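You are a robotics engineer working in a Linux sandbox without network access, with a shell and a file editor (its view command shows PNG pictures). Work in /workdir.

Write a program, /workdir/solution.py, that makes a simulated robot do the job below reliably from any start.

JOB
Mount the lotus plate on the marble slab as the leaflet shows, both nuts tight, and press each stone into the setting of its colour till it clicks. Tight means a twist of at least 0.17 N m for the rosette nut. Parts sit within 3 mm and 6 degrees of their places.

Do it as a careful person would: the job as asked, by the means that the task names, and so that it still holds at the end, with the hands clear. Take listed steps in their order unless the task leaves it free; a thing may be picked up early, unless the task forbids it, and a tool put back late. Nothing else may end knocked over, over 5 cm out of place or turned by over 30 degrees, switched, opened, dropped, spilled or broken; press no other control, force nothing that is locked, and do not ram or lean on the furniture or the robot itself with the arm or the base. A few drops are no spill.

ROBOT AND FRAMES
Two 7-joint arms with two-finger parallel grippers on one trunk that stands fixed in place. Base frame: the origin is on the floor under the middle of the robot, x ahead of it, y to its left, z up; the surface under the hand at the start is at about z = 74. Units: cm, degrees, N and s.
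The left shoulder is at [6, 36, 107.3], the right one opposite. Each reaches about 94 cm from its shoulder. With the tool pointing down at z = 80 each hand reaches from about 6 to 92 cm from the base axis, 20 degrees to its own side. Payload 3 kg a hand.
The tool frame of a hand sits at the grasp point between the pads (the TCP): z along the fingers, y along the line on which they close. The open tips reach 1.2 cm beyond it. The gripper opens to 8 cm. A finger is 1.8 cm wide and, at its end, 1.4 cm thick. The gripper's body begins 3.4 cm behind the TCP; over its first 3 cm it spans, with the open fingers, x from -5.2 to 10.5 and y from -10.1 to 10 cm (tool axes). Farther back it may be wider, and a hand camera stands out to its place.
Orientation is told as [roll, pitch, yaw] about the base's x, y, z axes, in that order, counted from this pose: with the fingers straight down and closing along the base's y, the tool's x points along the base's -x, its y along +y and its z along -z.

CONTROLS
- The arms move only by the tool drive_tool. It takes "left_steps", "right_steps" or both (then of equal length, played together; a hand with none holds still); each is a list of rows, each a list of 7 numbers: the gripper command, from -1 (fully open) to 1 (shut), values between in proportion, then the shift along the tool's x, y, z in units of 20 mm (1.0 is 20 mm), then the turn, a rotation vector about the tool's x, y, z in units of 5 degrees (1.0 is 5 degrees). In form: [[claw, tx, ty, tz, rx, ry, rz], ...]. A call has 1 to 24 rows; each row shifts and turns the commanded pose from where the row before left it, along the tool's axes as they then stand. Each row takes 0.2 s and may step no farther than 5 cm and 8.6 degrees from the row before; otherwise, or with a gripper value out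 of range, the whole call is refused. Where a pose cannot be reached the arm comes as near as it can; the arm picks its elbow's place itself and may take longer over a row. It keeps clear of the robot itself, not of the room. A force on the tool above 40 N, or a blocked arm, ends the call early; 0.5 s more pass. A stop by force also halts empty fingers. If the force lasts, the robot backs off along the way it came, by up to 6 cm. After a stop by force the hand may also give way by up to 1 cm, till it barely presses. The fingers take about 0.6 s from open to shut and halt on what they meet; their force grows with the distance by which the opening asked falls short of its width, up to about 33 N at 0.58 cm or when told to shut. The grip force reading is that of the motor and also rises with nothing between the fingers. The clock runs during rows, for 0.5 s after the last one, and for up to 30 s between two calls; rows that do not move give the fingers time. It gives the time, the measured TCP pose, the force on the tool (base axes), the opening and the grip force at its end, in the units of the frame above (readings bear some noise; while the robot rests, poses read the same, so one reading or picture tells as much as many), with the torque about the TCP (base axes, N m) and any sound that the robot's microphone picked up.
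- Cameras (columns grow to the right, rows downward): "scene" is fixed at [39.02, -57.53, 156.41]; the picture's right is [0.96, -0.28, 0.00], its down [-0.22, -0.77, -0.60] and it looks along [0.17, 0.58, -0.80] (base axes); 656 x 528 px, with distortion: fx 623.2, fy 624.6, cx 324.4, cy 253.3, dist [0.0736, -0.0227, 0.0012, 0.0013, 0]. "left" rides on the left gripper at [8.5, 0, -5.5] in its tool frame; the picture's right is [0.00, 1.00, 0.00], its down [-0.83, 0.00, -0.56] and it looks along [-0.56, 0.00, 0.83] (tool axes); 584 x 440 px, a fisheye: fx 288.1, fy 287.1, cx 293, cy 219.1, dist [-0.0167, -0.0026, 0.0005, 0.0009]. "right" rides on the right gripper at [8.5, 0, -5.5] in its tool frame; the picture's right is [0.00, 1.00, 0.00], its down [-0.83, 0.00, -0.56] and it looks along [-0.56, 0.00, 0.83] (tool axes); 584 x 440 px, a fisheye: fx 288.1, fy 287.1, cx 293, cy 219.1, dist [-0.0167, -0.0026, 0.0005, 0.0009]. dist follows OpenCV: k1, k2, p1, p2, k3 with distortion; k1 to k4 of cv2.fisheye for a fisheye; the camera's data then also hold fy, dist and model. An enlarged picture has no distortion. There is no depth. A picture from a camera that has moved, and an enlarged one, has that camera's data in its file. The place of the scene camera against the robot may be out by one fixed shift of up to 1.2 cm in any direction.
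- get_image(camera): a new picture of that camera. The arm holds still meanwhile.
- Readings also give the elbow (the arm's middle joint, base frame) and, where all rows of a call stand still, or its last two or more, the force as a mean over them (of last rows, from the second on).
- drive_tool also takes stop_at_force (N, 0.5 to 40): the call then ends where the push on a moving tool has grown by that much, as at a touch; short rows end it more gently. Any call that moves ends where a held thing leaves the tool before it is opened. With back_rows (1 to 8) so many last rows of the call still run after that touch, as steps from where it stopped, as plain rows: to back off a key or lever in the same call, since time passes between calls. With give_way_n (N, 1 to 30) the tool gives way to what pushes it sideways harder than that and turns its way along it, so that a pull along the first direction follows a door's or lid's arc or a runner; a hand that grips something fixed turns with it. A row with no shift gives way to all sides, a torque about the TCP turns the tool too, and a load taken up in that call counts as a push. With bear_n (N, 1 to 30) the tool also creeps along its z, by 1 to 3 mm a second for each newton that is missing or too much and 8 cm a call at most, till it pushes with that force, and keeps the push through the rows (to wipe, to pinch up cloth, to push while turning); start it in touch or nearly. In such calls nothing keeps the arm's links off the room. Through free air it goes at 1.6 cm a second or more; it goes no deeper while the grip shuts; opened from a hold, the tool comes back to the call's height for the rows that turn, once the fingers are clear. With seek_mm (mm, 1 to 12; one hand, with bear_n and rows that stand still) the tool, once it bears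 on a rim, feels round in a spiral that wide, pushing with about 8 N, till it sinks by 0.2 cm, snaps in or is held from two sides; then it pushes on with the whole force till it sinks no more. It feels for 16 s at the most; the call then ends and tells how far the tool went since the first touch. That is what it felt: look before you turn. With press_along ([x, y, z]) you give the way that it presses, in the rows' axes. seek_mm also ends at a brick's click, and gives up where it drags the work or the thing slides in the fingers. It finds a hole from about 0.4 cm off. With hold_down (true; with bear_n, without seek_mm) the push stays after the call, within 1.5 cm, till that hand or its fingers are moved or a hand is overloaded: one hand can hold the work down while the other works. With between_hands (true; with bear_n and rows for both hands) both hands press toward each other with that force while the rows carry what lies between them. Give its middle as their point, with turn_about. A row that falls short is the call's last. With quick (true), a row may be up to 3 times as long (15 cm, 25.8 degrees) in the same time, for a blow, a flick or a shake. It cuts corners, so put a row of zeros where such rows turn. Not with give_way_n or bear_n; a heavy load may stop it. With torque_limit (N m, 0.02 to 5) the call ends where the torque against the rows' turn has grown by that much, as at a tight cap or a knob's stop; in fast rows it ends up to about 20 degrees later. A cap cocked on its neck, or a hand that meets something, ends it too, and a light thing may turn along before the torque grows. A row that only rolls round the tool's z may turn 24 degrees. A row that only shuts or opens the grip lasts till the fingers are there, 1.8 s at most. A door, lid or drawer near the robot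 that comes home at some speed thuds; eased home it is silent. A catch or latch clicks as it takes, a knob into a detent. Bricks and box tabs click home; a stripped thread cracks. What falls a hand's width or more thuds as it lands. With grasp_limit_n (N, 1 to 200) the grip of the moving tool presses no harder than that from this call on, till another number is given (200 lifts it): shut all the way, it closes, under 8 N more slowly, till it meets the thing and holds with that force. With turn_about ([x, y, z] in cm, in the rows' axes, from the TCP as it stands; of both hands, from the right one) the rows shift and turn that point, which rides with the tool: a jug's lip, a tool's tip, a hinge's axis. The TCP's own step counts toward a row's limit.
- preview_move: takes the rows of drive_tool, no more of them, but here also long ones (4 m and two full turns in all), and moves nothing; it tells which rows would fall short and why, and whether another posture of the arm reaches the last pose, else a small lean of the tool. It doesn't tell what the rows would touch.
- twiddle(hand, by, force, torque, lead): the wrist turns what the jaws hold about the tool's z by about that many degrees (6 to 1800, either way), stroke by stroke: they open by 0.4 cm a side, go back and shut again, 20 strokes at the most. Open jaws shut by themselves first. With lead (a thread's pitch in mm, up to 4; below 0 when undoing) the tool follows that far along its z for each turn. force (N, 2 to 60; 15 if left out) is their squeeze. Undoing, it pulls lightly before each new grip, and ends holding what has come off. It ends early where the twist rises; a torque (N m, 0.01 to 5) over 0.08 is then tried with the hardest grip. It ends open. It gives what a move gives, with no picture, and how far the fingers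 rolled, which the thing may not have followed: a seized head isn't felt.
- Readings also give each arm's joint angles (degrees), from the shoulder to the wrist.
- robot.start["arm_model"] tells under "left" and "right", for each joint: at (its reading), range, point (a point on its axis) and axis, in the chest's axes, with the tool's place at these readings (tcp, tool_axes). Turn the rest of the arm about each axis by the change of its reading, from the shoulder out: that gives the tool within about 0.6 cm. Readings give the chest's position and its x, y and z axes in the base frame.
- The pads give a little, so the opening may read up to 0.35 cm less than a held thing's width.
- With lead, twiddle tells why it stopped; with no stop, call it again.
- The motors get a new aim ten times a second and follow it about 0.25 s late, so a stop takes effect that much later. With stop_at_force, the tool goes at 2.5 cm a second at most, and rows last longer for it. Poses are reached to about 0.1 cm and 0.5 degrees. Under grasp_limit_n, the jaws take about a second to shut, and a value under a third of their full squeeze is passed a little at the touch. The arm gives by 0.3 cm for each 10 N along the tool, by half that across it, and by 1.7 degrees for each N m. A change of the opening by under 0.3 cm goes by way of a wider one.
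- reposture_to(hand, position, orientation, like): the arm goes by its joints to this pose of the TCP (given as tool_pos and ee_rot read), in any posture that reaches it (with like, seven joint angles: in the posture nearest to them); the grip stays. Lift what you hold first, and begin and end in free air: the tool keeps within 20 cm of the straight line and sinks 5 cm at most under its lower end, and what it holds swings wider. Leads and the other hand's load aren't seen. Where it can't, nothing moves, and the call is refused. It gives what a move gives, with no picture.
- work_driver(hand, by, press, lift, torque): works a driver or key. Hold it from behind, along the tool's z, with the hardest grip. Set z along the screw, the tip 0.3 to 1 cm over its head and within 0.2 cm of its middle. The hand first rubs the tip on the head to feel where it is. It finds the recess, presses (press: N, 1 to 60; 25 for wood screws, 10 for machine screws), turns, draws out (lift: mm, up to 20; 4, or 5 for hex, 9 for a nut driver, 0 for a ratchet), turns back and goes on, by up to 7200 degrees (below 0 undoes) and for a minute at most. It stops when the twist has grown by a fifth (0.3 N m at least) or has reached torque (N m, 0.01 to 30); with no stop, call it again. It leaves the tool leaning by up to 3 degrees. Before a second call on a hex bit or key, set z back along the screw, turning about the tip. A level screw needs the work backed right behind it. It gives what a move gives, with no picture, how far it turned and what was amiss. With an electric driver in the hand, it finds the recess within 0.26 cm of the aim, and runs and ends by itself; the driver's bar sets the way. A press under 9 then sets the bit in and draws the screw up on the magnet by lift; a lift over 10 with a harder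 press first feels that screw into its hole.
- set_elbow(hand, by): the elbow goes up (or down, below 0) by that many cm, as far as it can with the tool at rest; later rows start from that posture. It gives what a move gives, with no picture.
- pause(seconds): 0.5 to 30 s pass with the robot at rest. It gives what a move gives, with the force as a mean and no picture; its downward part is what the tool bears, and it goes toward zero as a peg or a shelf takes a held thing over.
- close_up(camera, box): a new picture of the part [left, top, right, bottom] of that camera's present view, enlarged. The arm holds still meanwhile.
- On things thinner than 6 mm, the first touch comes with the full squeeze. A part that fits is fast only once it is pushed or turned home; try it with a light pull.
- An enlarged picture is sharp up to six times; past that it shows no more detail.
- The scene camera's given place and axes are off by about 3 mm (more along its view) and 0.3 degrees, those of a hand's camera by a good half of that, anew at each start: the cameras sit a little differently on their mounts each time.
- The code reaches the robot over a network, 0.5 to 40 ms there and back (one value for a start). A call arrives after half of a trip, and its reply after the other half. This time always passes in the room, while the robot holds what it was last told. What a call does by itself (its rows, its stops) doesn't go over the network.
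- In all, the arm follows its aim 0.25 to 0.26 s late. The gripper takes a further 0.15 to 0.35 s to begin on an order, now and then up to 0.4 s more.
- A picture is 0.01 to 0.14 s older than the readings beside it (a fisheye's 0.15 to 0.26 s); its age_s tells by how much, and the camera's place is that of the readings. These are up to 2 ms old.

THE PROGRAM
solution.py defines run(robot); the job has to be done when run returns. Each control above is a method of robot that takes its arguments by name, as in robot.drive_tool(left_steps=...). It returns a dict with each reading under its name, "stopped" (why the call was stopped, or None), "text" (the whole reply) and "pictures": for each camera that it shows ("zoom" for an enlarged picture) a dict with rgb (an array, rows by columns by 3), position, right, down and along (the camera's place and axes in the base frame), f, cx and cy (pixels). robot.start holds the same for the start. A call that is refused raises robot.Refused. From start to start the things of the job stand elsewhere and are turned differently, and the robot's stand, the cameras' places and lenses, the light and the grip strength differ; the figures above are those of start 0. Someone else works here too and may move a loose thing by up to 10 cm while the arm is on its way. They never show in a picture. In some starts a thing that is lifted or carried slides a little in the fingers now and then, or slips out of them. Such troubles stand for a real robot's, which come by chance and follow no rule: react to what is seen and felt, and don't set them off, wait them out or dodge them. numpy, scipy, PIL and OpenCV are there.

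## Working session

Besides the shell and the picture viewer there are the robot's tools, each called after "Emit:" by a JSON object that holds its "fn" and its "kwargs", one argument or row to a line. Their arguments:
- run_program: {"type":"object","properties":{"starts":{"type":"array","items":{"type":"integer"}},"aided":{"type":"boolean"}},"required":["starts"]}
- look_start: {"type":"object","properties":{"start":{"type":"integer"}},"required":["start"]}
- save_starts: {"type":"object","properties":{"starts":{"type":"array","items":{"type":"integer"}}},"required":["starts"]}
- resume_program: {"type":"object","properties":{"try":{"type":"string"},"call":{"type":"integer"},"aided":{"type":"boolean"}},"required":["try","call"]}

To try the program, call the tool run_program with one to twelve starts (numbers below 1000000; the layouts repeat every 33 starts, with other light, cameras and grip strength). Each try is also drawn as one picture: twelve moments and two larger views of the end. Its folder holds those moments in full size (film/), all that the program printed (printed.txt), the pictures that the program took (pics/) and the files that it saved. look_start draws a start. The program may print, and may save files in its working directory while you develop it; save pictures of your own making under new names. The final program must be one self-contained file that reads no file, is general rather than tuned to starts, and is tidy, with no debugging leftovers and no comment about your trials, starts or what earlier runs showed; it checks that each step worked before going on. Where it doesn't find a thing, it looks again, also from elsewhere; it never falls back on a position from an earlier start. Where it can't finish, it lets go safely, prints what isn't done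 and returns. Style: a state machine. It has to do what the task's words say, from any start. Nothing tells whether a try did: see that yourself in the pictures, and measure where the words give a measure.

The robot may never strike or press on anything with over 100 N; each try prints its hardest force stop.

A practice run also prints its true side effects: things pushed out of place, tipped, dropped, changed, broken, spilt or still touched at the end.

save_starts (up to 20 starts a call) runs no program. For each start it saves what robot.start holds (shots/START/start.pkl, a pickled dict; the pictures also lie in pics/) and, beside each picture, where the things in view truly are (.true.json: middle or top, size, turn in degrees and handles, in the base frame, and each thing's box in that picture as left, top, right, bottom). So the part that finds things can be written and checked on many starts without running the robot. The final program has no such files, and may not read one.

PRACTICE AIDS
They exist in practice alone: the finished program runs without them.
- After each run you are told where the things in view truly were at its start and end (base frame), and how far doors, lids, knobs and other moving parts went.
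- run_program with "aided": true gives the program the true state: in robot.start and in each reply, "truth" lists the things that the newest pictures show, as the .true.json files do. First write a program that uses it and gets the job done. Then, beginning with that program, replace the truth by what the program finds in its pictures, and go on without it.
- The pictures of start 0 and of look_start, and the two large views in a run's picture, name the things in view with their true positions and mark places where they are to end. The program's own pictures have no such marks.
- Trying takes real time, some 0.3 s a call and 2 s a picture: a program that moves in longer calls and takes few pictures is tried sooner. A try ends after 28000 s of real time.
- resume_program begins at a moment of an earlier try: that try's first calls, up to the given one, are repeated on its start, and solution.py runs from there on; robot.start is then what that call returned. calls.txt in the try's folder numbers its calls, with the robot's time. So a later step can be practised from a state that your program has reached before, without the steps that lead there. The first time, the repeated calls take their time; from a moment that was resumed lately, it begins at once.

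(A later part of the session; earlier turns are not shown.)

```bash
cd /workdir && cat mk.sh && wc -l dev/src/*.py && cat dev/log.py && ls
```

```text
#!/bin/bash
# mk.sh [extra dev files]: concatenates the sources
cd /workdir; cat dev/src/*.py > solution.py; for f in "$@"; do cat dev/$f.py >> solution.py; done
   39 dev/src/00_head.py
  118 dev/src/05_geom.py
   50 dev/src/10_pic.py
  125 dev/src/20_find.py
   88 dev/src/25_edges.py
   25 dev/src/27_colours.py
   63 dev/src/28_evidence.py
  194 dev/src/30_shape.py
  104 dev/src/40_world.py
  282 dev/src/50_arm.py
  115 dev/src/60_plan.py
  701 dev/src/70_job.py
 1904 total


import time as _t
np.set_printoptions(suppress=True, linewidth=200)
_F = open('log.txt', 'w', buffering=1)
_print = print
_S = dict(truth=[], short=[])
def print(*a):
    _print(*a, file=_F); _S['short'].append(' '.join(map(str, a)))
def DEBUG(*a):
    _print('   ', *[np.round(x, 2) if isinstance(x, (np.ndarray, float)) else x for x in a], file=_F)
def STEP(arm, unloaded):
    DEBUG('step', round(angles_of(arm.side, arm.pose)[0][0], 1), arm.gap, -arm.reading('moment') @ arm.pose.axis - unloaded)
class _Spy:
    def __init__(s, r): s.r = r
    def __getattr__(s, n):
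        f = getattr(s.r, n)
        if n in ('start', 'Refused'): return f
        def g(**k):
            o = f(**k)
            if n == 'close_up':
                _S['truth'] = o.get('truth', []); _S['n'] = _S.get('n', 0) + 1
                DEBUG('pic', _S['n'] - 1)
            if o.get('heard'): DEBUG('heard', n, o['heard']); _S['c'] = _S.get('c', 0) + o['heard'].count('snap') - o['heard'].count('pop')
            if o.get('stopped') and 'torque_limit' not in k: DEBUG('stopped', o['stopped'][:110])
            return o
        return g
def _true(p):
    c = [t for t in _S['truth'] if 'centre' in t and np.linalg.norm(np.array(t['centre']) - p) < 2.5]
    return [(t['name'], t['centre'], t.get('tilt')) for t in c]
def _wrap(name):
    f = getattr(Job, name)
    @functools.wraps(f)
    def g(self):
        a = self.arm; t = _t.process_time()
        _print(f"> {name} {self.todo[:1]} {a.side[0]} t={a.reply['time']:.0f} cpu={t:.0f}", file=_F)
        r = f(self)
        if name in ('plan_pick', 'locate_plate') and r == self.pick and self.grips:
            g = self.grips[0]; p = self.part
            DEBUG('plan', p and (p.kind, p.pose.p.round(2).tolist(), round(p.pose.tilt)), self.destination.__name__, g.arm.side, round(g.cost, 1), angles_of(g.arm.side, g.tool)[0].round(), g.hold.p.round(2), round(g.opening - g.width, 2), p and _true(p.pose.p))
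        if name == 'set_down': _S['short'].append('set down ' + self.part.kind)
        if name in ('measure_slab', 'search'):
            DEBUG('parts', [(p.kind, *p.pose.p[:2].round().tolist(), round(p.pose.tilt), round(float(p.clarity), 1)) for p in self.world.parts], 'blobs', [b[:2].round().tolist() for b in self.blobs])
        if name == 'measure_slab':
            DEBUG('slab', self.world.slab.p.round(2), round(self.world.slab.yaw, 2), round(self.world.slab.tilt, 1), [a.mount.round(2) for a in self.arms.values()])
        return r
    setattr(Job, name, g)
for _n in 'survey measure_slab locate_plate locate_part search plan_pick pick set_down mount_plate start_nut tighten inspect_nut press_stone press_again recover find_slab_again give_up finish'.split():
    _wrap(_n)
def _verdict(job):
    w = job.world; job.grip = None
    job.look(w.slab.p, 24, 13, from_slant(0))
    T = _S['truth']
    if not T: return
    sl = [t for t in T if 'slab' in t['name']][0]; f = Pose(w.slab.p, w.slab.R); f = f.shifted((np.array(sl['centre']) - f([0, 0, -0.4])) * [1, 1, 0]); bad = []
    for n in STONE_ORDER:
        t = [t for t in T if t['name'] == n + ' stone']
        e = f.local(t[0]['centre']) - [*SETTINGS[n], SETTING_FLOOR + SHAPES[n].height / 2 + 0.06] if t else np.full(3, 99.)
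        if np.hypot(*e[:2]) > 0.35 or abs(e[2]) > 0.16: bad.append((n, e.round(2).tolist()))
    nuts = [f.local(t['centre']).round(1).tolist() for t in T if 'nut' in t['name']]
    print('VERDICT', 'stones OK' if not bad else bad, nuts, 'clicks', _S.get('c'))
def run(robot):
    job = Job(_Spy(robot))
    try:
        job.run()
        _verdict(job); job.finish()
    except Exception:
        import traceback; print(traceback.format_exc()[-700:])
    _print(f"cpu {_t.process_time():.0f};", ' | '.join(x[:700 if 'File' in x or 'VERD' in x else 70] for x in _S['short'])[-1100:])
dev
mk.sh
pics
runs
shots
solution.py
start0
view
```

```bash
cd /workdir && sed -n 1,420p dev/src/70_job.py
```

```text
# ---------------------------------------------------------------------------------------------- the state machine

SURVEY = (("left", 56, 18), ("left", 82, 18), ("left", 82, -6), ("right", 56, -6), ("right", 56, -30), ("right", 82, -30))
PATIENCE = 8            # setbacks after which a step of the leaflet is given up
THREAD_TURNS = 2400     # degrees from the stud's tip to the plate
TIGHT = 0.17            # N m
NUT_OPENING = 3.3
LOOSE = "a stone that came loose"


def from_slant(degrees):
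    """A cost for viewpoints: the line of sight should be so far from the vertical."""
    return lambda sight, tools: np.abs(angle_between(sight, UP) - degrees) / 10


class Job:
    """Each state is a method that does one step, checks it and returns the next state, or raises a Setback."""

    def __init__(self, robot):
        self.robot, self.world = robot, World()
        self.arms = {side: Arm(robot, side, self.world) for side in SHOULDER}
        self.arm = self.arms["left"]
        self.todo, self.undone = ["plate", "nut", "nut", *STONE_ORDER], []
        self.setbacks = self.searches = self.restagings = 0
        self.calibrated = self.mounted = False
        self.part = None            # the loose part being dealt with; None for the plate
        self.grips, self.shunned = [], []
        self.grip = None            # the grip in force, while the hand carries something
        self.destination = None     # the state that delivers it
        self.last_place = None      # where a missing part was last seen
        self.ruled_out = []         # places where it has been looked for
        self.blobs = []             # places where something was seen but not recognised
        self.unread = []            # pictures that wait till the cameras are calibrated
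        self.stud = None            # the stud whose nut is being turned
        self.turned = 0.0           # how far it has been turned

    def run(self):
        state = self.survey
        while state is not None:
            try:
                state = state()
            except (Setback, self.robot.Refused) as trouble:
                print(f"{state.__name__}: {trouble}")
                self.setbacks += 1
                state = self.recover if state not in (self.recover, self.finish) or self.setbacks < 2 * PATIENCE else None
        left_over = self.undone + self.todo
        print("Not done: " + ", ".join(left_over) if left_over else "The plate is mounted, both nuts are tight and all stones are set.")

    # ------------------------------------------------------------------------------------------ looking

    def use(self, arm):
        """Makes this the working arm and parks the other one."""
        for other in self.arms.values():
            if other is not arm:
                other.park()
        self.arm = arm

    def look(self, target, distance, radius, cost, off_axis=(10.0, 34.0), preferred=None):
        """A picture of the target from the cheapest free viewpoint."""
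        options = []
        for arm in [self.arm] if self.grip else self.arms.values():
            tools, sight = arm.viewpoints(target, distance, off_axis)
            if len(sight):
                costs = cost(sight, tools) + arm.effort(tools) + arm.awkwardness(tools)
                costs += (arm is not self.arm) + 50 * (preferred not in (None, arm))
                options += [(costs[k], arm, tools[k]) for k in np.argsort(costs)[:6]]
        for _, arm, tool in sorted(options, key=lambda option: option[0]):
            self.use(arm)
            if arm.go(tool):
                if not self.grip:
                    arm.set_opening(8.0)
                return arm.picture(target, radius)
        raise Setback("there is no free view of the place")

    def look_twice(self, target, distance, radius, preferred=None):
        """One picture from above and one from aside."""
        first = self.look(target, distance, radius, from_slant(0), preferred=preferred)
        earlier = first.camera.p - target

        def cost(sight, tools):
            return from_slant(42)(sight, tools) + np.maximum(35 - angle_between(sight, earlier), 0) / 5

        return [first, self.look(target, distance, radius, cost, preferred=self.arm)]

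    def overview(self):
        """Wide and sharp pictures of the whole work place, from other sides at each search."""
        def cost(sight, tools):
            wanted = turn(130 * self.searches, 25 * min(self.searches, 1))[:, 2]
            return angle_between(sight, wanted) / 4 + 3 * np.abs(np.sin(np.radians(2 * tools.yaw)))

        wide, sharp = [], []
        for side, *place in SURVEY:
            wide.append(self.look(np.r_[place, BOARD_Z], 34, 18.3, cost, (19.0,), self.arms[side]))
            sharp += self.arm.tiles(np.r_[place, BOARD_Z], 18.3)
        self.searches += 1
        return wide, sharp

    def note_parts(self, pictures):
        found, self.blobs = find_parts(pictures, self.world)
        known = self.world.parts
        known += [part for part in found if all(np.linalg.norm(part.pose.p - other.pose.p) > 1.2 for other in known)]

    def examine(self, place):
        """Measures the parts at this place from close by; returns them."""
        nearer = min(self.arms.values(), key=lambda arm: np.linalg.norm(SHOULDER[arm.side] - place) - 8 * (arm is self.arm))
        found = find_parts(self.look_twice(place, 17, 4, nearer), self.world, place)[0]
        for part in found:
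            part.examined = np.linalg.norm((part.pose.p - place)[:2]) < 2.2
        kept = [old for old in self.world.parts if np.linalg.norm((old.pose.p - place)[:2]) > 2.0
                and all(np.linalg.norm(old.pose.p - new.pose.p) > 1.2 for new in found if new.examined)]
        self.world.parts = kept + [new for new in found if all(np.linalg.norm(old.pose.p - new.pose.p) > 1.2 for old in kept)]
        return [part for part in found if part.examined]

    def slab_views(self, arm):
        """Four pictures of the slab with the hand turned and tilted differently in each."""
        pictures, taken = [], []
        for pitch, off_axis in ((20, 22.0), (-12, 30.0), (45, 14.0), (0, 22.0)):
            def cost(sight, tools):
                alike = sum(np.maximum(90 - angle_between(tools.R[..., 1], R[:, 1]), 0) for R in taken)
                return np.abs(angles_of(arm.side, tools)[0][:, 1] - pitch) / 10 + alike / 15

            pictures.append(self.look(self.world.slab.p, 25, 13, cost, (off_axis,), arm))
            taken.append(self.arm.pose.R)
        return pictures

    def measure_plate(self):
        """Measures the plate where it was last seen; tells whether it is still there."""
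        world = self.world
        pictures = self.look_twice(world.plate.p, 22, 10.5)
        pose, share = fit_resting(plate_edges(world.filled), world.plate, pictures, 0.5, [world.board, world.slab])
        if share > 0.4:
            world.plate = pose
        return share > 0.4

    def recheck_plate(self):
        """Corrects the mounted plate's place by a picture from where the hand is; tells whether it is still there."""
        world = self.world
        picture = self.arm.picture((world.plate.p + self.arm.pose([0, 0, 4.0])) / 2, 8)
        pose, share = fit_edges(plate_edges(world.filled), world.plate, [picture], 0.3, (20, 20, 1e3, 1e3, 1e3, 10))
        if share > 0.3:
            world.plate = pose
        return share > 0.3

    # ------------------------------------------------------------------------------------------ states: finding things

    def survey(self):
        world = self.world
        pictures, self.unread = self.overview()
        if world.leaflet is None:
            board = find_board(pictures)
            if board is None:
                raise Setback("the work board was not found")
            for arm in self.arms.values():
                arm.grey[:] = board_colour([picture for picture in pictures if picture.grey is arm.grey], board)
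            world.board = fit_edges(BOARD_EDGES, board, pictures, 0.5, LEVEL)[0]
            world.leaflet = find_leaflet(pictures, world.board)
            if world.leaflet is None:
                raise Setback("the leaflet was not found")
        slab = find_slab(pictures, world.leaflet)
        if slab is None:
            raise Setback("the slab was not found")
        self.move_slab(fit_edges(SLAB_EDGES, slab, pictures, 0.9, (0, 0, 10, 1, 1, 0))[0])
        if not self.mounted and not (self.grip and self.part is None):
            world.plate = find_plate(pictures, BOARD_Z, world.leaflet) or find_plate(pictures, world.slab.p[2], world.leaflet)
        return self.measure_slab

    def move_slab(self, pose):
        if self.mounted:
            self.world.plate = pose @ self.world.slab.inverse() @ self.world.plate
        self.world.slab = pose

    def measure_slab(self):
        """The slab's exact pose; the first time it also shows how each camera sits on its hand."""
        level, poses = [Pose([0, 0, BOARD_Z + SLAB_SIZE[2]])], []
        for arm in [self.arm] if self.calibrated else [self.arms["right"], self.arms["left"]]:
            pose, share = fit_resting(SLAB_EDGES, self.world.slab, self.slab_views(arm), 0.5, level, not self.calibrated)
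            if share < 0.45:
                self.world.slab_lost = True
                raise Setback("the slab is not where it was")
            poses.append(pose)
        self.move_slab(Pose(np.mean([pose.p for pose in poses], 0), Rotation.from_matrix([pose.R for pose in poses]).mean().as_matrix()))
        self.calibrated, self.world.slab_lost = True, False
        if self.unread:
            self.note_parts(self.unread)
            self.unread = []
        return self.destination if self.grip else self.choose

    def choose(self):
        if not self.todo:
            return self.finish
        if self.stud is not None:
            return self.tighten if self.turned > THREAD_TURNS else self.run_down
        return {"plate": self.locate_plate, LOOSE: self.press_again}.get(self.todo[0], self.locate_part)

    def advance(self):
        """Ticks off the present step of the leaflet."""
        world = self.world
        if self.todo.pop(0) == LOOSE:
            world.clicks = len(world.filled)
        if world.clicks < len(world.filled):
            self.todo.insert(0, LOOSE)
        self.setbacks = self.searches = self.restagings = 0
        self.shunned, self.ruled_out, self.last_place, self.stud = [], [], None, None
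        return self.choose

    def locate_plate(self):
        world = self.world
        self.part = None
        if world.plate is not None and not self.measure_plate():
            pictures = [self.look(world.plate.p, 34, 20, from_slant(0), (19.0,))]
            world.plate = find_plate(pictures, float(world.floor(world.plate.p)), world.leaflet)
            if world.plate is not None and not self.measure_plate():
                world.plate = None
        if world.plate is None:
            raise Setback("the plate was not found")
        off = world.slab.inverse() @ world.plate
        if np.hypot(*off.p[:2]) < 0.25 and abs(off.p[2]) < 0.2 and abs(off.yaw) < 2 and off.tilt < 2:
            self.mounted = True
            return self.advance
        world.parts = [part for part in world.parts if min(solid.distance(part.pose.p) for solid in plate_solids(world.plate)) > 0.7]
        holds = ways_to_hold(BOSS)
        holds = holds[(holds.fingertips(BOSS) > 0.92) & (holds.poses.tilt > 150) & (np.abs(holds.poses.p[:, 0]) < 0.45)]
        holds = Holds((holds.poses[:, None] @ SPINS[None]).flat(), *np.repeat([holds.widths, holds.costs], len(SPINS.p), axis=1))
        seat = (world.slab @ BOSS_MIDDLE).flat()
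        self.grips = plan_grips(self.arms.values(), (world.plate @ BOSS_MIDDLE).flat(), holds, ["red"], self.shunned,
                                lambda arm, some: delivery_costs(arm, seat, some, PLATE_PIECES)[1][:, 0], spare=0.55)
        self.destination = self.mount_plate
        return self.pick

    def likely_places(self, kind):
        """Where a part of this kind may be, the likeliest first; the longer the search, the more is doubted."""
        parts = sorted(self.world.parts, key=lambda part: (not part.examined, -part.lead))
        places = [part.pose.p for part in parts if part.kind == kind]
        if self.last_place is None:
            kinds = [part.kind for part in parts]
            places += [part.pose.p for part in sorted(parts, key=lambda part: -part.clarity)
                       if part.pose.tilt > 50 or kinds.count(part.kind) > self.todo.count(part.kind) or self.searches > 1 + part.examined]
            places += self.blobs[:8] if self.searches > 1 else []
        return [place for place in places if all(np.linalg.norm(place - other) > 1.2 for other in self.ruled_out)]

    def locate_part(self):
        """Examines the likeliest place for the part that is needed next."""
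        kind = self.todo[0]
        places = self.likely_places(kind)
        if not places:
            return self.search
        place = places[0]
        expected = any(part.pose.p is place and part.kind == kind and part.clarity > 1.2 for part in self.world.parts)
        self.ruled_out.append(place)
        seen = self.examine(place)
        found = [part for part in seen if part.kind == kind]
        if not found:
            self.ruled_out += [part.pose.p for part in seen]
            self.last_place = place if expected else self.last_place
            return self.locate_part
        self.part, self.ruled_out = max(found, key=lambda part: part.clarity), []
        return self.plan_pick

    def search(self):
        """Looks for a missing part: first round its last place, then everywhere."""
        self.ruled_out = []
        if self.last_place is not None:
            place, self.last_place, pictures = self.last_place * [1, 1, 0] + BOARD_Z * UP, None, []
            for slant in (0, 30):
                self.look(place, 28, 15, from_slant(slant))
                pictures += self.arm.tiles(place, 15)
            self.note_parts(pictures)
        elif self.searches > 3:
            self.setbacks = PATIENCE
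            raise Setback("it was not found")
        else:
            self.note_parts(self.overview()[1])
        return self.locate_part

    # ------------------------------------------------------------------------------------------ states: picking up and setting down

    def seats(self):
        """The poses at which the part that is needed next may be delivered."""
        if self.todo[0] != "nut":
            return self.world.seat(self.todo[0]) @ SPINS
        seats = [self.world.nut_seat(stud, 0.9) @ SPINS for stud in STUDS if stud not in self.world.nuts]
        return Pose(np.vstack([seat.p for seat in seats]), np.vstack([seat.R for seat in seats]))

    def fit_for_seat(self, holds):
        """Which of these holds leave the lower end of the part free to enter its seat."""
        kind = self.todo[0]
        tips = holds.fingertips(SHAPES[kind])
        if kind == "nut":
            return (tips > 0.15) & (holds.poses.tilt > 174) & (np.abs(holds.poses.p[:, 0]) < 0.35)
        return (tips > mouth(kind)[1] - SETTING_FLOOR + 0.1) & (holds.poses.tilt > 125)

    def plan_restaging(self, part):
        """Grips to stand the part on a free spot; where there are few, also such that the closing fingers must turn it."""
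        holds, grips = ways_to_hold(part.shape), []
        costs = holds.costs + set_down_costs(part.shape, holds.poses).min(1)
        body = Pose(part.pose.p, turn(np.degrees(np.arctan2(part.pose.axis[1], part.pose.axis[0])), part.pose.tilt))
        for skew in (0, 8, 16, 26):
            bodies = body @ (SPINS[:, None] @ Pose(R=turn(0, 0, np.unique([-skew, skew])))[None]).flat()
            grips += plan_grips(self.arms.values(), bodies, Holds(holds.poses, holds.widths, costs + skew / 6), [part], self.shunned,
                                spare=0.45 + part.shape.height * skew / 80)
            if len(grips) > 3:
                break
        return sorted(grips, key=lambda grip: grip.cost)

    def plan_pick(self):
        """Straight to the seat if that can be; else the part, or one that is in the way, is first stood on a free spot."""
        part = self.part
        self.grips, self.destination = [], self.start_nut if part.kind == "nut" else self.press_stone
        if part.pose.tilt < 2:
            holds, seats = ways_to_hold(part.shape), self.seats()
            arms = [arm for arm in self.arms.values() if part.kind != "nut" or self.studs_for(arm)]
            self.grips = plan_grips(arms, part.pose @ SPINS, holds[self.fit_for_seat(holds)], [part], self.shunned,
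                                    lambda arm, some: delivery_costs(arm, seats, some)[1].min(1))
        if not self.grips or (self.grips[0].cost > 7 and not self.restagings):
            self.grips, self.destination = self.plan_restaging(part), self.set_down
        if not self.grips:
            near = [other for other in self.world.parts if other is not part and np.linalg.norm(other.pose.p - part.pose.p) < 6]
            for other in sorted(near, key=lambda other: np.linalg.norm(other.pose.p - part.pose.p)):
                if not other.examined:
                    self.examine(other.pose.p)
                    other.examined = True
                    return self.locate_part
                self.part, self.grips = other, self.plan_restaging(other)
                if self.grips:
                    break
        return self.pick

    def pick(self):
        world, part = self.world, self.part
        for grip in self.grips:
            arm, tool = grip.arm, grip.tool
            self.use(arm)
            arm.set_opening(grip.opening)
            if arm.go(tool.shifted(3.5 * arm.upward(tool)), then=[tool]):
                break
            self.shunned.append(tool)
        else:
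            raise Setback("no way was found to grip it")
        self.shunned.append(tool)
        if part is None:
            there = fit_edges(plate_edges(), world.plate, [arm.picture(world.plate.p, 7)], 0.15, 100)[1] > 0.3
        else:
            there = presence(part.kind, part.pose, [arm.picture(part.pose.p, 3)]) > 0.45
        if not there:
            raise Setback("it is no longer where it was")
        arm.settle(tool.shifted(1.8 * arm.upward(tool)), 0.1)
        if arm.slide(tool, 0.4, stop_at_force=4):
            raise Setback("the fingers met something on their way down")
        arm.settle(tool, 0.07)
        body = arm.pose.inverse() @ tool @ grip.hold
        if not arm.shut(grip.width):
            raise Setback(f"the fingers closed to {arm.gap:.1f} cm instead of {grip.width:.1f}")
        self.shunned.pop()
        grip.hold = Pose(body.p * [1, 0, 1], grip.hold.R)
        self.grip = grip
        if part is None:
            arm.load = np.vstack([(grip.hold @ BOSS_MIDDLE.inverse())(solid.outline()) for solid in plate_solids(Pose())[:3]])
            world.plate = None
        else:
            arm.load = grip.hold(part.shape.hull)
            world.parts.remove(part)
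        if arm.rise(3.0) or not arm.holds(grip.width):
            raise Setback("it slipped as it was lifted")
        return self.destination

    def bring(self, tools, costs, lift):
        """Carries the load to `lift` over the cheapest of these poses that can be reached; returns its index or None."""
        costs = costs + 0.5 * self.arm.effort(tools)
        for k in np.argsort(costs)[:min(np.isfinite(costs).sum(), 10)]:
            if self.arm.go(tools[k].shifted(lift), then=[tools[k]]):
                if not self.arm.holds(self.grip.width):
                    raise Setback("it slipped out on the way")
                return k
        return None

    def present_hold(self):
        return Holds(self.grip.hold.flat(), np.array([self.grip.width]), np.zeros(1))

    def measure_hold(self):
        """Measures how far the part has slid down or tipped between the fingers; tells whether that is little."""
        arm, grip, kind = self.arm, self.grip, self.part.kind
        middle = Pose(grip.hold.p)
        views = views_of([arm.picture(arm.pose(middle.p), 2.6)], arm.pose(middle.p))
        tool = arm.pose

        def score(moved):
            strain = np.sum((moved.p - middle.p) ** 2) / 3 + (moved.tilt / 45) ** 2
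            return likeness(kind, tool @ moved @ Pose(R=grip.hold.R), views, least=0.0)[0] / SHAPES[kind].section - strain

        moved, best = climb(score, middle, [np.r_[0.2 * arm.upward() @ tool.R, 0, 0, 0], [0, 0, 0, 0, 8, 0]])
        DEBUG('hold', kind, moved.p - middle.p, Rotation.from_matrix(moved.R).as_rotvec(degrees=True)[1], best, score(middle))
        slid = best > score(middle) + 0.3 and (np.linalg.norm(moved.p - middle.p) > 0.3 or moved.tilt > 8)
        if slid:
            grip.hold = moved @ Pose(R=grip.hold.R)
            arm.load = grip.hold(self.part.shape.hull)
        return not slid

    def let_go(self, opening, height=3.5):
        self.arm.set_opening(opening)
        self.arm.load, self.grip = (), None
        self.arm.rise(height)

    def free_spots(self):
        """Level places with room round them that both hands reach well."""
        world = self.world
        spots = grid(np.arange(max(world.board.p[0] + TABLE_EDGE + 10, 40), 76, 2), range(-30, 31, 2), [0])
        spots[:, 2] = world.floor(spots)
        level = np.ptp(world.floor(spots[:, None] + grid((-3, 3), (-3, 3), [0])), axis=1) < 0.1
        room = world.distance(spots + UP, ("table", "board"), 8.0)
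        stretch = np.max([np.linalg.norm((spots - shoulder)[:, :2], axis=1) for shoulder in SHOULDER.values()], axis=0)
        costs = (8 - room) / 2 + np.maximum(stretch - 70, 0) / 5 + np.linalg.norm(spots - self.arm.pose.p, axis=1) / 25
        chosen = []
        for k in np.argsort(costs):
            if level[k] and room[k] > 2.5 and spots[k, 2] < BOARD_Z + 0.1 and all(np.linalg.norm(spots[k] - spot) > 5 for spot in chosen):
                chosen.append(spots[k])
        return chosen[:8]

    def set_down(self):
```

```bash
cd /workdir && sed -n 420,720p dev/src/70_job.py
```

```text
    def set_down(self):
        """Stands the part on a free spot, or turns it as far toward standing as this hold allows."""
        arm, part, grip = self.arm, self.part, self.grip
        self.measure_hold()
        outcomes = np.minimum(set_down_costs(part.shape, grip.hold.flat())[0], 30 + slant_cost(SET_DOWN_PITCHES))
        for spot in self.free_spots():
            yaw, choice = grid(range(0, 360, 20), np.argsort(outcomes)[:3]).astype(int).T
            bodies = Pose(R=hand_turn(yaw, SET_DOWN_PITCHES[choice])) @ grip.hold
            bodies = Pose(spot + part.shape.depth(bodies.axis)[:, None] * UP, bodies.R)
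            tools = bodies @ grip.hold.inverse()
            k = self.bring(tools, arm.costs(tools, grip.width + 1.2) + outcomes[choice], 3.5 * UP)
            if k is not None:
                break
        else:
            raise Setback("no free spot could be reached")
        arm.slide(tools[k].shifted(-0.12 * UP), 0.4, stop_at_force=2.5)
        self.world.parts.append(Part(part.kind, arm.pose @ grip.hold, part.clarity, part.lead, True))
        self.let_go(grip.width + 1.2)
        self.restagings += 1
        if self.restagings > 5:
            raise Setback("it could not be stood upright")
        return self.choose

    # ------------------------------------------------------------------------------------------ states: the plate

    def mount_plate(self):
        arm, grip, world = self.arm, self.grip, self.world
        tools, costs = delivery_costs(arm, (world.slab @ BOSS_MIDDLE).flat(), self.present_hold())
        if self.bring(tools[0], costs[0], 3.0 * world.slab.axis) is None:
            raise Setback("the plate cannot be brought over the slab")
        picture = arm.picture(arm.pose(grip.hold.p), 8)
        expected = arm.pose @ grip.hold @ BOSS_MIDDLE.inverse()
        seen, share = fit_edges(plate_edges(["red"]), expected, [picture], 0.6, (3, 3, 10, 1, 1, 0.3))
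        off = expected.inverse() @ seen
        DEBUG('plate in hand', off.p, Rotation.from_matrix(off.R).as_rotvec(degrees=True), round(share, 2))
        if share > 0.4:
            grip.hold = arm.pose.inverse() @ seen @ BOSS_MIDDLE
        goal = world.slab @ BOSS_MIDDLE @ grip.hold.inverse()
        arm.settle(goal.shifted((STUD_HEIGHT + 0.3) * world.slab.axis))
        arm.slide(goal.shifted(-0.15 * world.slab.axis), 0.25, stop_at_force=4)
        height = (arm.pose.p - goal.p) @ world.slab.axis
        DEBUG('plate down', round(height, 2), arm.reading("ft_force"))
        if height > STUD_HEIGHT - 0.4 and arm.holds(grip.width) and self.setbacks < PATIENCE:
            world.slab_lost = True
            raise Setback("the plate's holes missed the studs")
        world.plate = world.slab
        self.let_go(grip.width + 1.0)
        self.restagings += 1
        if self.restagings > 2:
            world.slab_lost = True
            raise Setback("the plate does not come to lie on the studs")
        return self.locate_plate

    # ------------------------------------------------------------------------------------------ states: the nuts

    def stroke(self, arm, stud, fingertips=1.0, longest=216):
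        """The tool's pose at the start of the best free stroke round the stud, and its length; that is 0 if there is none."""
        tools = self.world.slab @ Pose([stud, 0, fingertips + TIP], hand_turn(np.arange(0, 360, 6)))
        twists = angles_of(arm.side, tools)[1]
        order = np.argsort(-twists)[np.sort(-twists).searchsorted(-140):]
        costs = np.where(twists > -140, arm.costs(tools, NUT_OPENING, skip=[stud]), np.inf)[order]
        for count in range(longest // 6, 3, -2):
            windows = np.lib.stride_tricks.sliding_window_view(costs, count + 1).mean(1)
            if np.isfinite(windows.min()):
                return tools[order[windows.argmin()]], 6 * count
        return None, 0

    def studs_for(self, arm):
        """The bare studs round which this hand has room to turn, the nearest first."""
        studs = [stud for stud in STUDS if stud not in self.world.nuts and self.stroke(arm, stud)[1]]
        return sorted(studs, key=lambda stud: np.linalg.norm(self.world.nut_seat(stud).p - SHOULDER[arm.side]))

    def start_nut(self):
        """Sets the nut on a stud's tip and gives it its first turn."""
        arm, grip, world = self.arm, self.grip, self.world
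        studs = self.studs_for(arm)
        if not studs or not self.fit_for_seat(self.present_hold())[0]:
            return self.set_down
        stud = studs[0]
        start, length = self.stroke(arm, stud)
        seat = Pose(world.nut_seat(stud, STUD_HEIGHT).p, start.R @ swing(grip.hold.axis, -UP) @ grip.hold.R)
        if self.bring((seat @ grip.hold.inverse()).flat(), np.zeros(1), 2.0 * world.slab.axis) is None:
            return self.set_down
        if not self.measure_hold():
            raise Setback("the nut slid in the fingers")
        if not self.recheck_plate():
            world.slab_lost = True
            raise Setback("the plate is not where it was")
        goal, up = seat @ grip.hold.inverse(), world.slab.axis
        arm.settle(goal.shifted(0.25 * up), 0.04)
        arm.slide(goal.shifted(-0.8 * up), 0.1, stop_at_force=3)
        DEBUG('nut touch', goal.local(arm.pose.p), arm.reading("ft_force"), length)
        if (goal.p - arm.pose.p) @ up < 0.35:
            arm.seek(-up, 5, 3)
            DEBUG('nut seek', goal.local(arm.pose.p), arm.reading("ft_force"), arm.reply["stopped"])
        if not 0.3 < (goal.p - arm.pose.p) @ up < 0.72 or not arm.holds(grip.width):
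            world.slab_lost = True
            raise Setback("the nut did not go onto the stud")
        arm.play([[1, 0, 0, 0.04, 0, 0, 0]], grasp_limit_n=15)
        arm.roll(length, 18)
        arm.set_opening(NUT_OPENING)
        arm.load, self.grip = (), None
        world.nuts.append(stud)
        self.stud, self.turned = stud, length
        return self.run_down

    def reach_round_nut(self, fingertips, longest):
        """Brings the open fingers round the nut at the start of a stroke; returns the stroke's length."""
        if self.turned > 2 * THREAD_TURNS:
            self.setbacks = PATIENCE
            raise Setback("the nut turns without getting tight")
        start, length = self.stroke(self.arm, self.stud, fingertips, longest)
        if not length:
            self.use(next(arm for arm in self.arms.values() if arm is not self.arm))
            raise Setback("the hand has no room to turn the nut")
        arm = self.arm
        arm.set_opening(NUT_OPENING)
        if np.linalg.norm(arm.pose.p - start.p) > 2.5:
            if not arm.go(start.shifted(-3.5 * start.axis), then=[start]):
                raise Setback("the hand cannot get back to the nut")
        else:
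            arm.roll(angles_of(arm.side, arm.pose)[1] - angles_of(arm.side, start)[1] or 0.01)
        if arm.slide(start, 0.4, stop_at_force=6):
            raise Setback("the fingers met something beside the nut")
        arm.settle(start, 0.07)
        return length

    def grip_nut(self, force):
        if not self.arm.shut(2 * SHAPES["nut"].radius + 0.04, force):
            self.world.nuts.remove(self.stud)
            self.last_place, self.stud = self.arm.pose.p, None
            raise Setback("the nut is not on its stud")

    def run_down(self):
        """One stroke with a light grip, to spin the nut down till it meets the plate."""
        length, arm = self.reach_round_nut(1.0, 216), self.arm
        self.grip_nut(15)
        before = angles_of(arm.side, arm.pose)[1]
        stopped = arm.roll(length, torque_limit=0.07)
        self.turned += max(before - angles_of(arm.side, arm.pose)[1], 60)
        DEBUG('stroke', length, round(self.turned), bool(stopped), self.arm.reading("moment"), self.arm.reading("ft_force"), self.arm.gap)
        return self.tighten if self.turned > THREAD_TURNS * (0.7 if stopped else 1.15) else self.run_down

    def tighten(self):
        """Turns on in small steps with the hardest grip, till the twist is ample or the pads ride up on the flutes."""
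        length, arm = self.reach_round_nut(0.75, 120), self.arm
        unloaded = arm.resting_twist()
        self.grip_nut(200)
        enough = TIGHT + np.interp(self.turned, [THREAD_TURNS, 1.5 * THREAD_TURNS], [0.06, 0.01])
        narrowest, twists = arm.gap, []
        for rolled in np.arange(0, length, 1.5):
            arm.roll(1.5)
            twists.append(arm.twist - unloaded)
            narrowest, twist = min(narrowest, arm.gap), sum(twists[-4:]) / 4
            STEP(arm, unloaded)
            if twist > 2 * TIGHT or (twist > enough and rolled > 36 and arm.gap > narrowest + 0.035):
                print(f"A nut holds a twist of {twist:.2f} N m.")
                return self.inspect_nut
        self.turned += length
        return self.run_down

    def inspect_nut(self):
        self.let_go(NUT_OPENING)
        seat = self.world.nut_seat(self.stud)
        views = views_of(self.look_twice(seat.p, 17, 3, self.arm), seat.p)
        seen = climb(lambda pose: likeness("nut", pose, views)[0], seat, FREE_STEPS[:3])[0]
        DEBUG('nut seat', seat.local(seen.p))
        if seat.local(seen.p)[2] > 0.3:
            raise Setback("the nut is tight before it meets the plate")
        return self.advance

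    # ------------------------------------------------------------------------------------------ states: the stones

    def press_stone(self):
        arm, grip, world, name = self.arm, self.grip, self.world, self.todo[0]
        if not self.fit_for_seat(self.present_hold())[0]:
            return self.set_down
        up = world.plate.axis
        tools, costs = delivery_costs(arm, self.seats(), self.present_hold())
        k = self.bring(tools[0], costs[0], 3.0 * up)
        if k is None:
            return self.set_down
        if not self.measure_hold():
            raise Setback("the stone slid in the fingers")
        before = world.plate
        if not self.recheck_plate():
            world.slab_lost = True
            raise Setback("the plate is not where it was")
        DEBUG('plate', before.local(world.plate.p))
        goal = self.seats()[k] @ grip.hold.inverse()
        depth = mouth(name)[1] - SETTING_FLOOR
        arm.settle(goal.shifted((depth + 0.2) * up), 0.04)
        clicks = world.clicks
        arm.slide(goal.shifted(-0.25 * up), 0.12, stop_at_force=5)
        DEBUG('push', name, goal.local(arm.pose.p), arm.reading("ft_force"), world.clicks)
        if world.clicks <= clicks and arm.holds(grip.width):
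            arm.seek(-up, 10, 4)
            DEBUG('seek', name, goal.local(arm.pose.p), arm.reading("ft_force"), world.clicks)
        sunk = (arm.pose.p - goal.p) @ up < depth - 0.1
        if not sunk or not (world.clicks > clicks or arm.resists_pull(up)):
            raise Setback(f"the {name} stone did not click into its setting")
        world.filled.append(name)
        self.let_go(grip.width + RELEASE)
        return self.advance

    def push_on(self, name):
        """Presses on a stone in its setting with the shut fingers; tells whether they met it."""
        top, up = self.world.seat(name) @ Pose([0, 0, SHAPES[name].height / 2]), self.world.plate.axis
        turns = hand_turn(*grid(range(0, 360, 15), (-24, 0, 24, 40)).T)
        lowest = np.outer(-np.sign(turns[:, 2, 0].round(2)), [PAD_HALF_WIDTH, 0, 0]) + [0, 0, TIP]
        tools = Pose(top.p, turns) @ Pose(-lowest)
        for arm in sorted(self.arms.values(), key=lambda arm: arm is not self.arm):
            costs = arm.costs(tools, 0.1, skip=[name]) + arm.effort(tools)
            for k in np.argsort(costs)[:min(np.isfinite(costs).sum(), 6)]:
                self.use(arm)
                arm.set_opening(0.1)
                if arm.go(tools[k].shifted(2.5 * up), then=[tools[k]]):
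                    arm.settle(tools[k].shifted(0.7 * up), 0.1)
                    met = arm.slide(tools[k].shifted(-0.7 * up), 0.1, stop_at_force=8)
                    DEBUG('again', name, tools[k].local(arm.pose.p), self.world.clicks)
                    arm.rise(3.0)
                    return bool(met)
        raise Setback(f"the {name} stone cannot be reached")

    def press_again(self):
        """A click is missing: presses on the last stone, then on its neighbours, till it is heard."""
        world = self.world
        last = SETTINGS[world.filled[-1]] if world.filled else 0
        for name in sorted(world.filled, key=lambda name: np.linalg.norm(SETTINGS[name] - last)):
            if world.clicks < len(world.filled) and not self.push_on(name):
                world.filled.remove(name)
                self.todo.insert(1, name)
        return self.advance

    # ------------------------------------------------------------------------------------------ states: trouble and the end

    def recover(self):
        """Gets the hand clear after a setback and decides where to take the work up again."""
        arm, world = self.arm, self.world
        if self.grip and not arm.holds(self.grip.width):
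            self.last_place, self.grip, arm.load = arm.pose.p, None, ()
            if self.part is None:
                world.plate = None
        if not self.grip and arm.opening == 0:
            arm.set_opening(arm.gap + RELEASE)
        if arm.room(arm.pose.flat())[0] < 1.5:
            arm.rise(3.0)
        if self.setbacks > PATIENCE:
            return self.give_up
        if world.leaflet is None or world.slab is None or (world.plate is None and not self.grip):
            return self.survey
        if world.slab_lost or not self.calibrated:
            return self.survey if self.setbacks % 2 == 0 and not self.grip else self.find_slab_again
        if self.grip:
            return self.set_down if self.part and self.setbacks % 2 == 0 else self.destination
        return self.choose

    def find_slab_again(self):
        pictures = [self.look(self.world.slab.p, 38, 23, from_slant(0), (14.0,))]
        slab = find_slab(pictures, self.world.leaflet)
        if slab is not None and np.linalg.norm((slab.p - self.world.slab.p)[:2]) > 0.5:
            self.move_slab(fit_edges(SLAB_EDGES, slab, pictures, 0.9, (0, 0, 10, 1, 1, 0))[0])
        return self.measure_slab

    def give_up(self):
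        """Leaves the present step undone; what the hand holds is first lowered till it rests, and let go."""
        if self.grip:
            arm = self.arm
            arm.slide(arm.pose.shifted((TABLE_Z - arm.pose.p[2]) * UP), 0.5, stop_at_force=3)
            self.let_go(self.grip.width + 1.0)
        if not self.mounted or not self.todo:
            return self.finish
        self.undone.append(self.todo[0])
        return self.advance

    def finish(self):
        for arm in self.arms.values():
            arm.park()


def run(robot):
    Job(robot).run()
```

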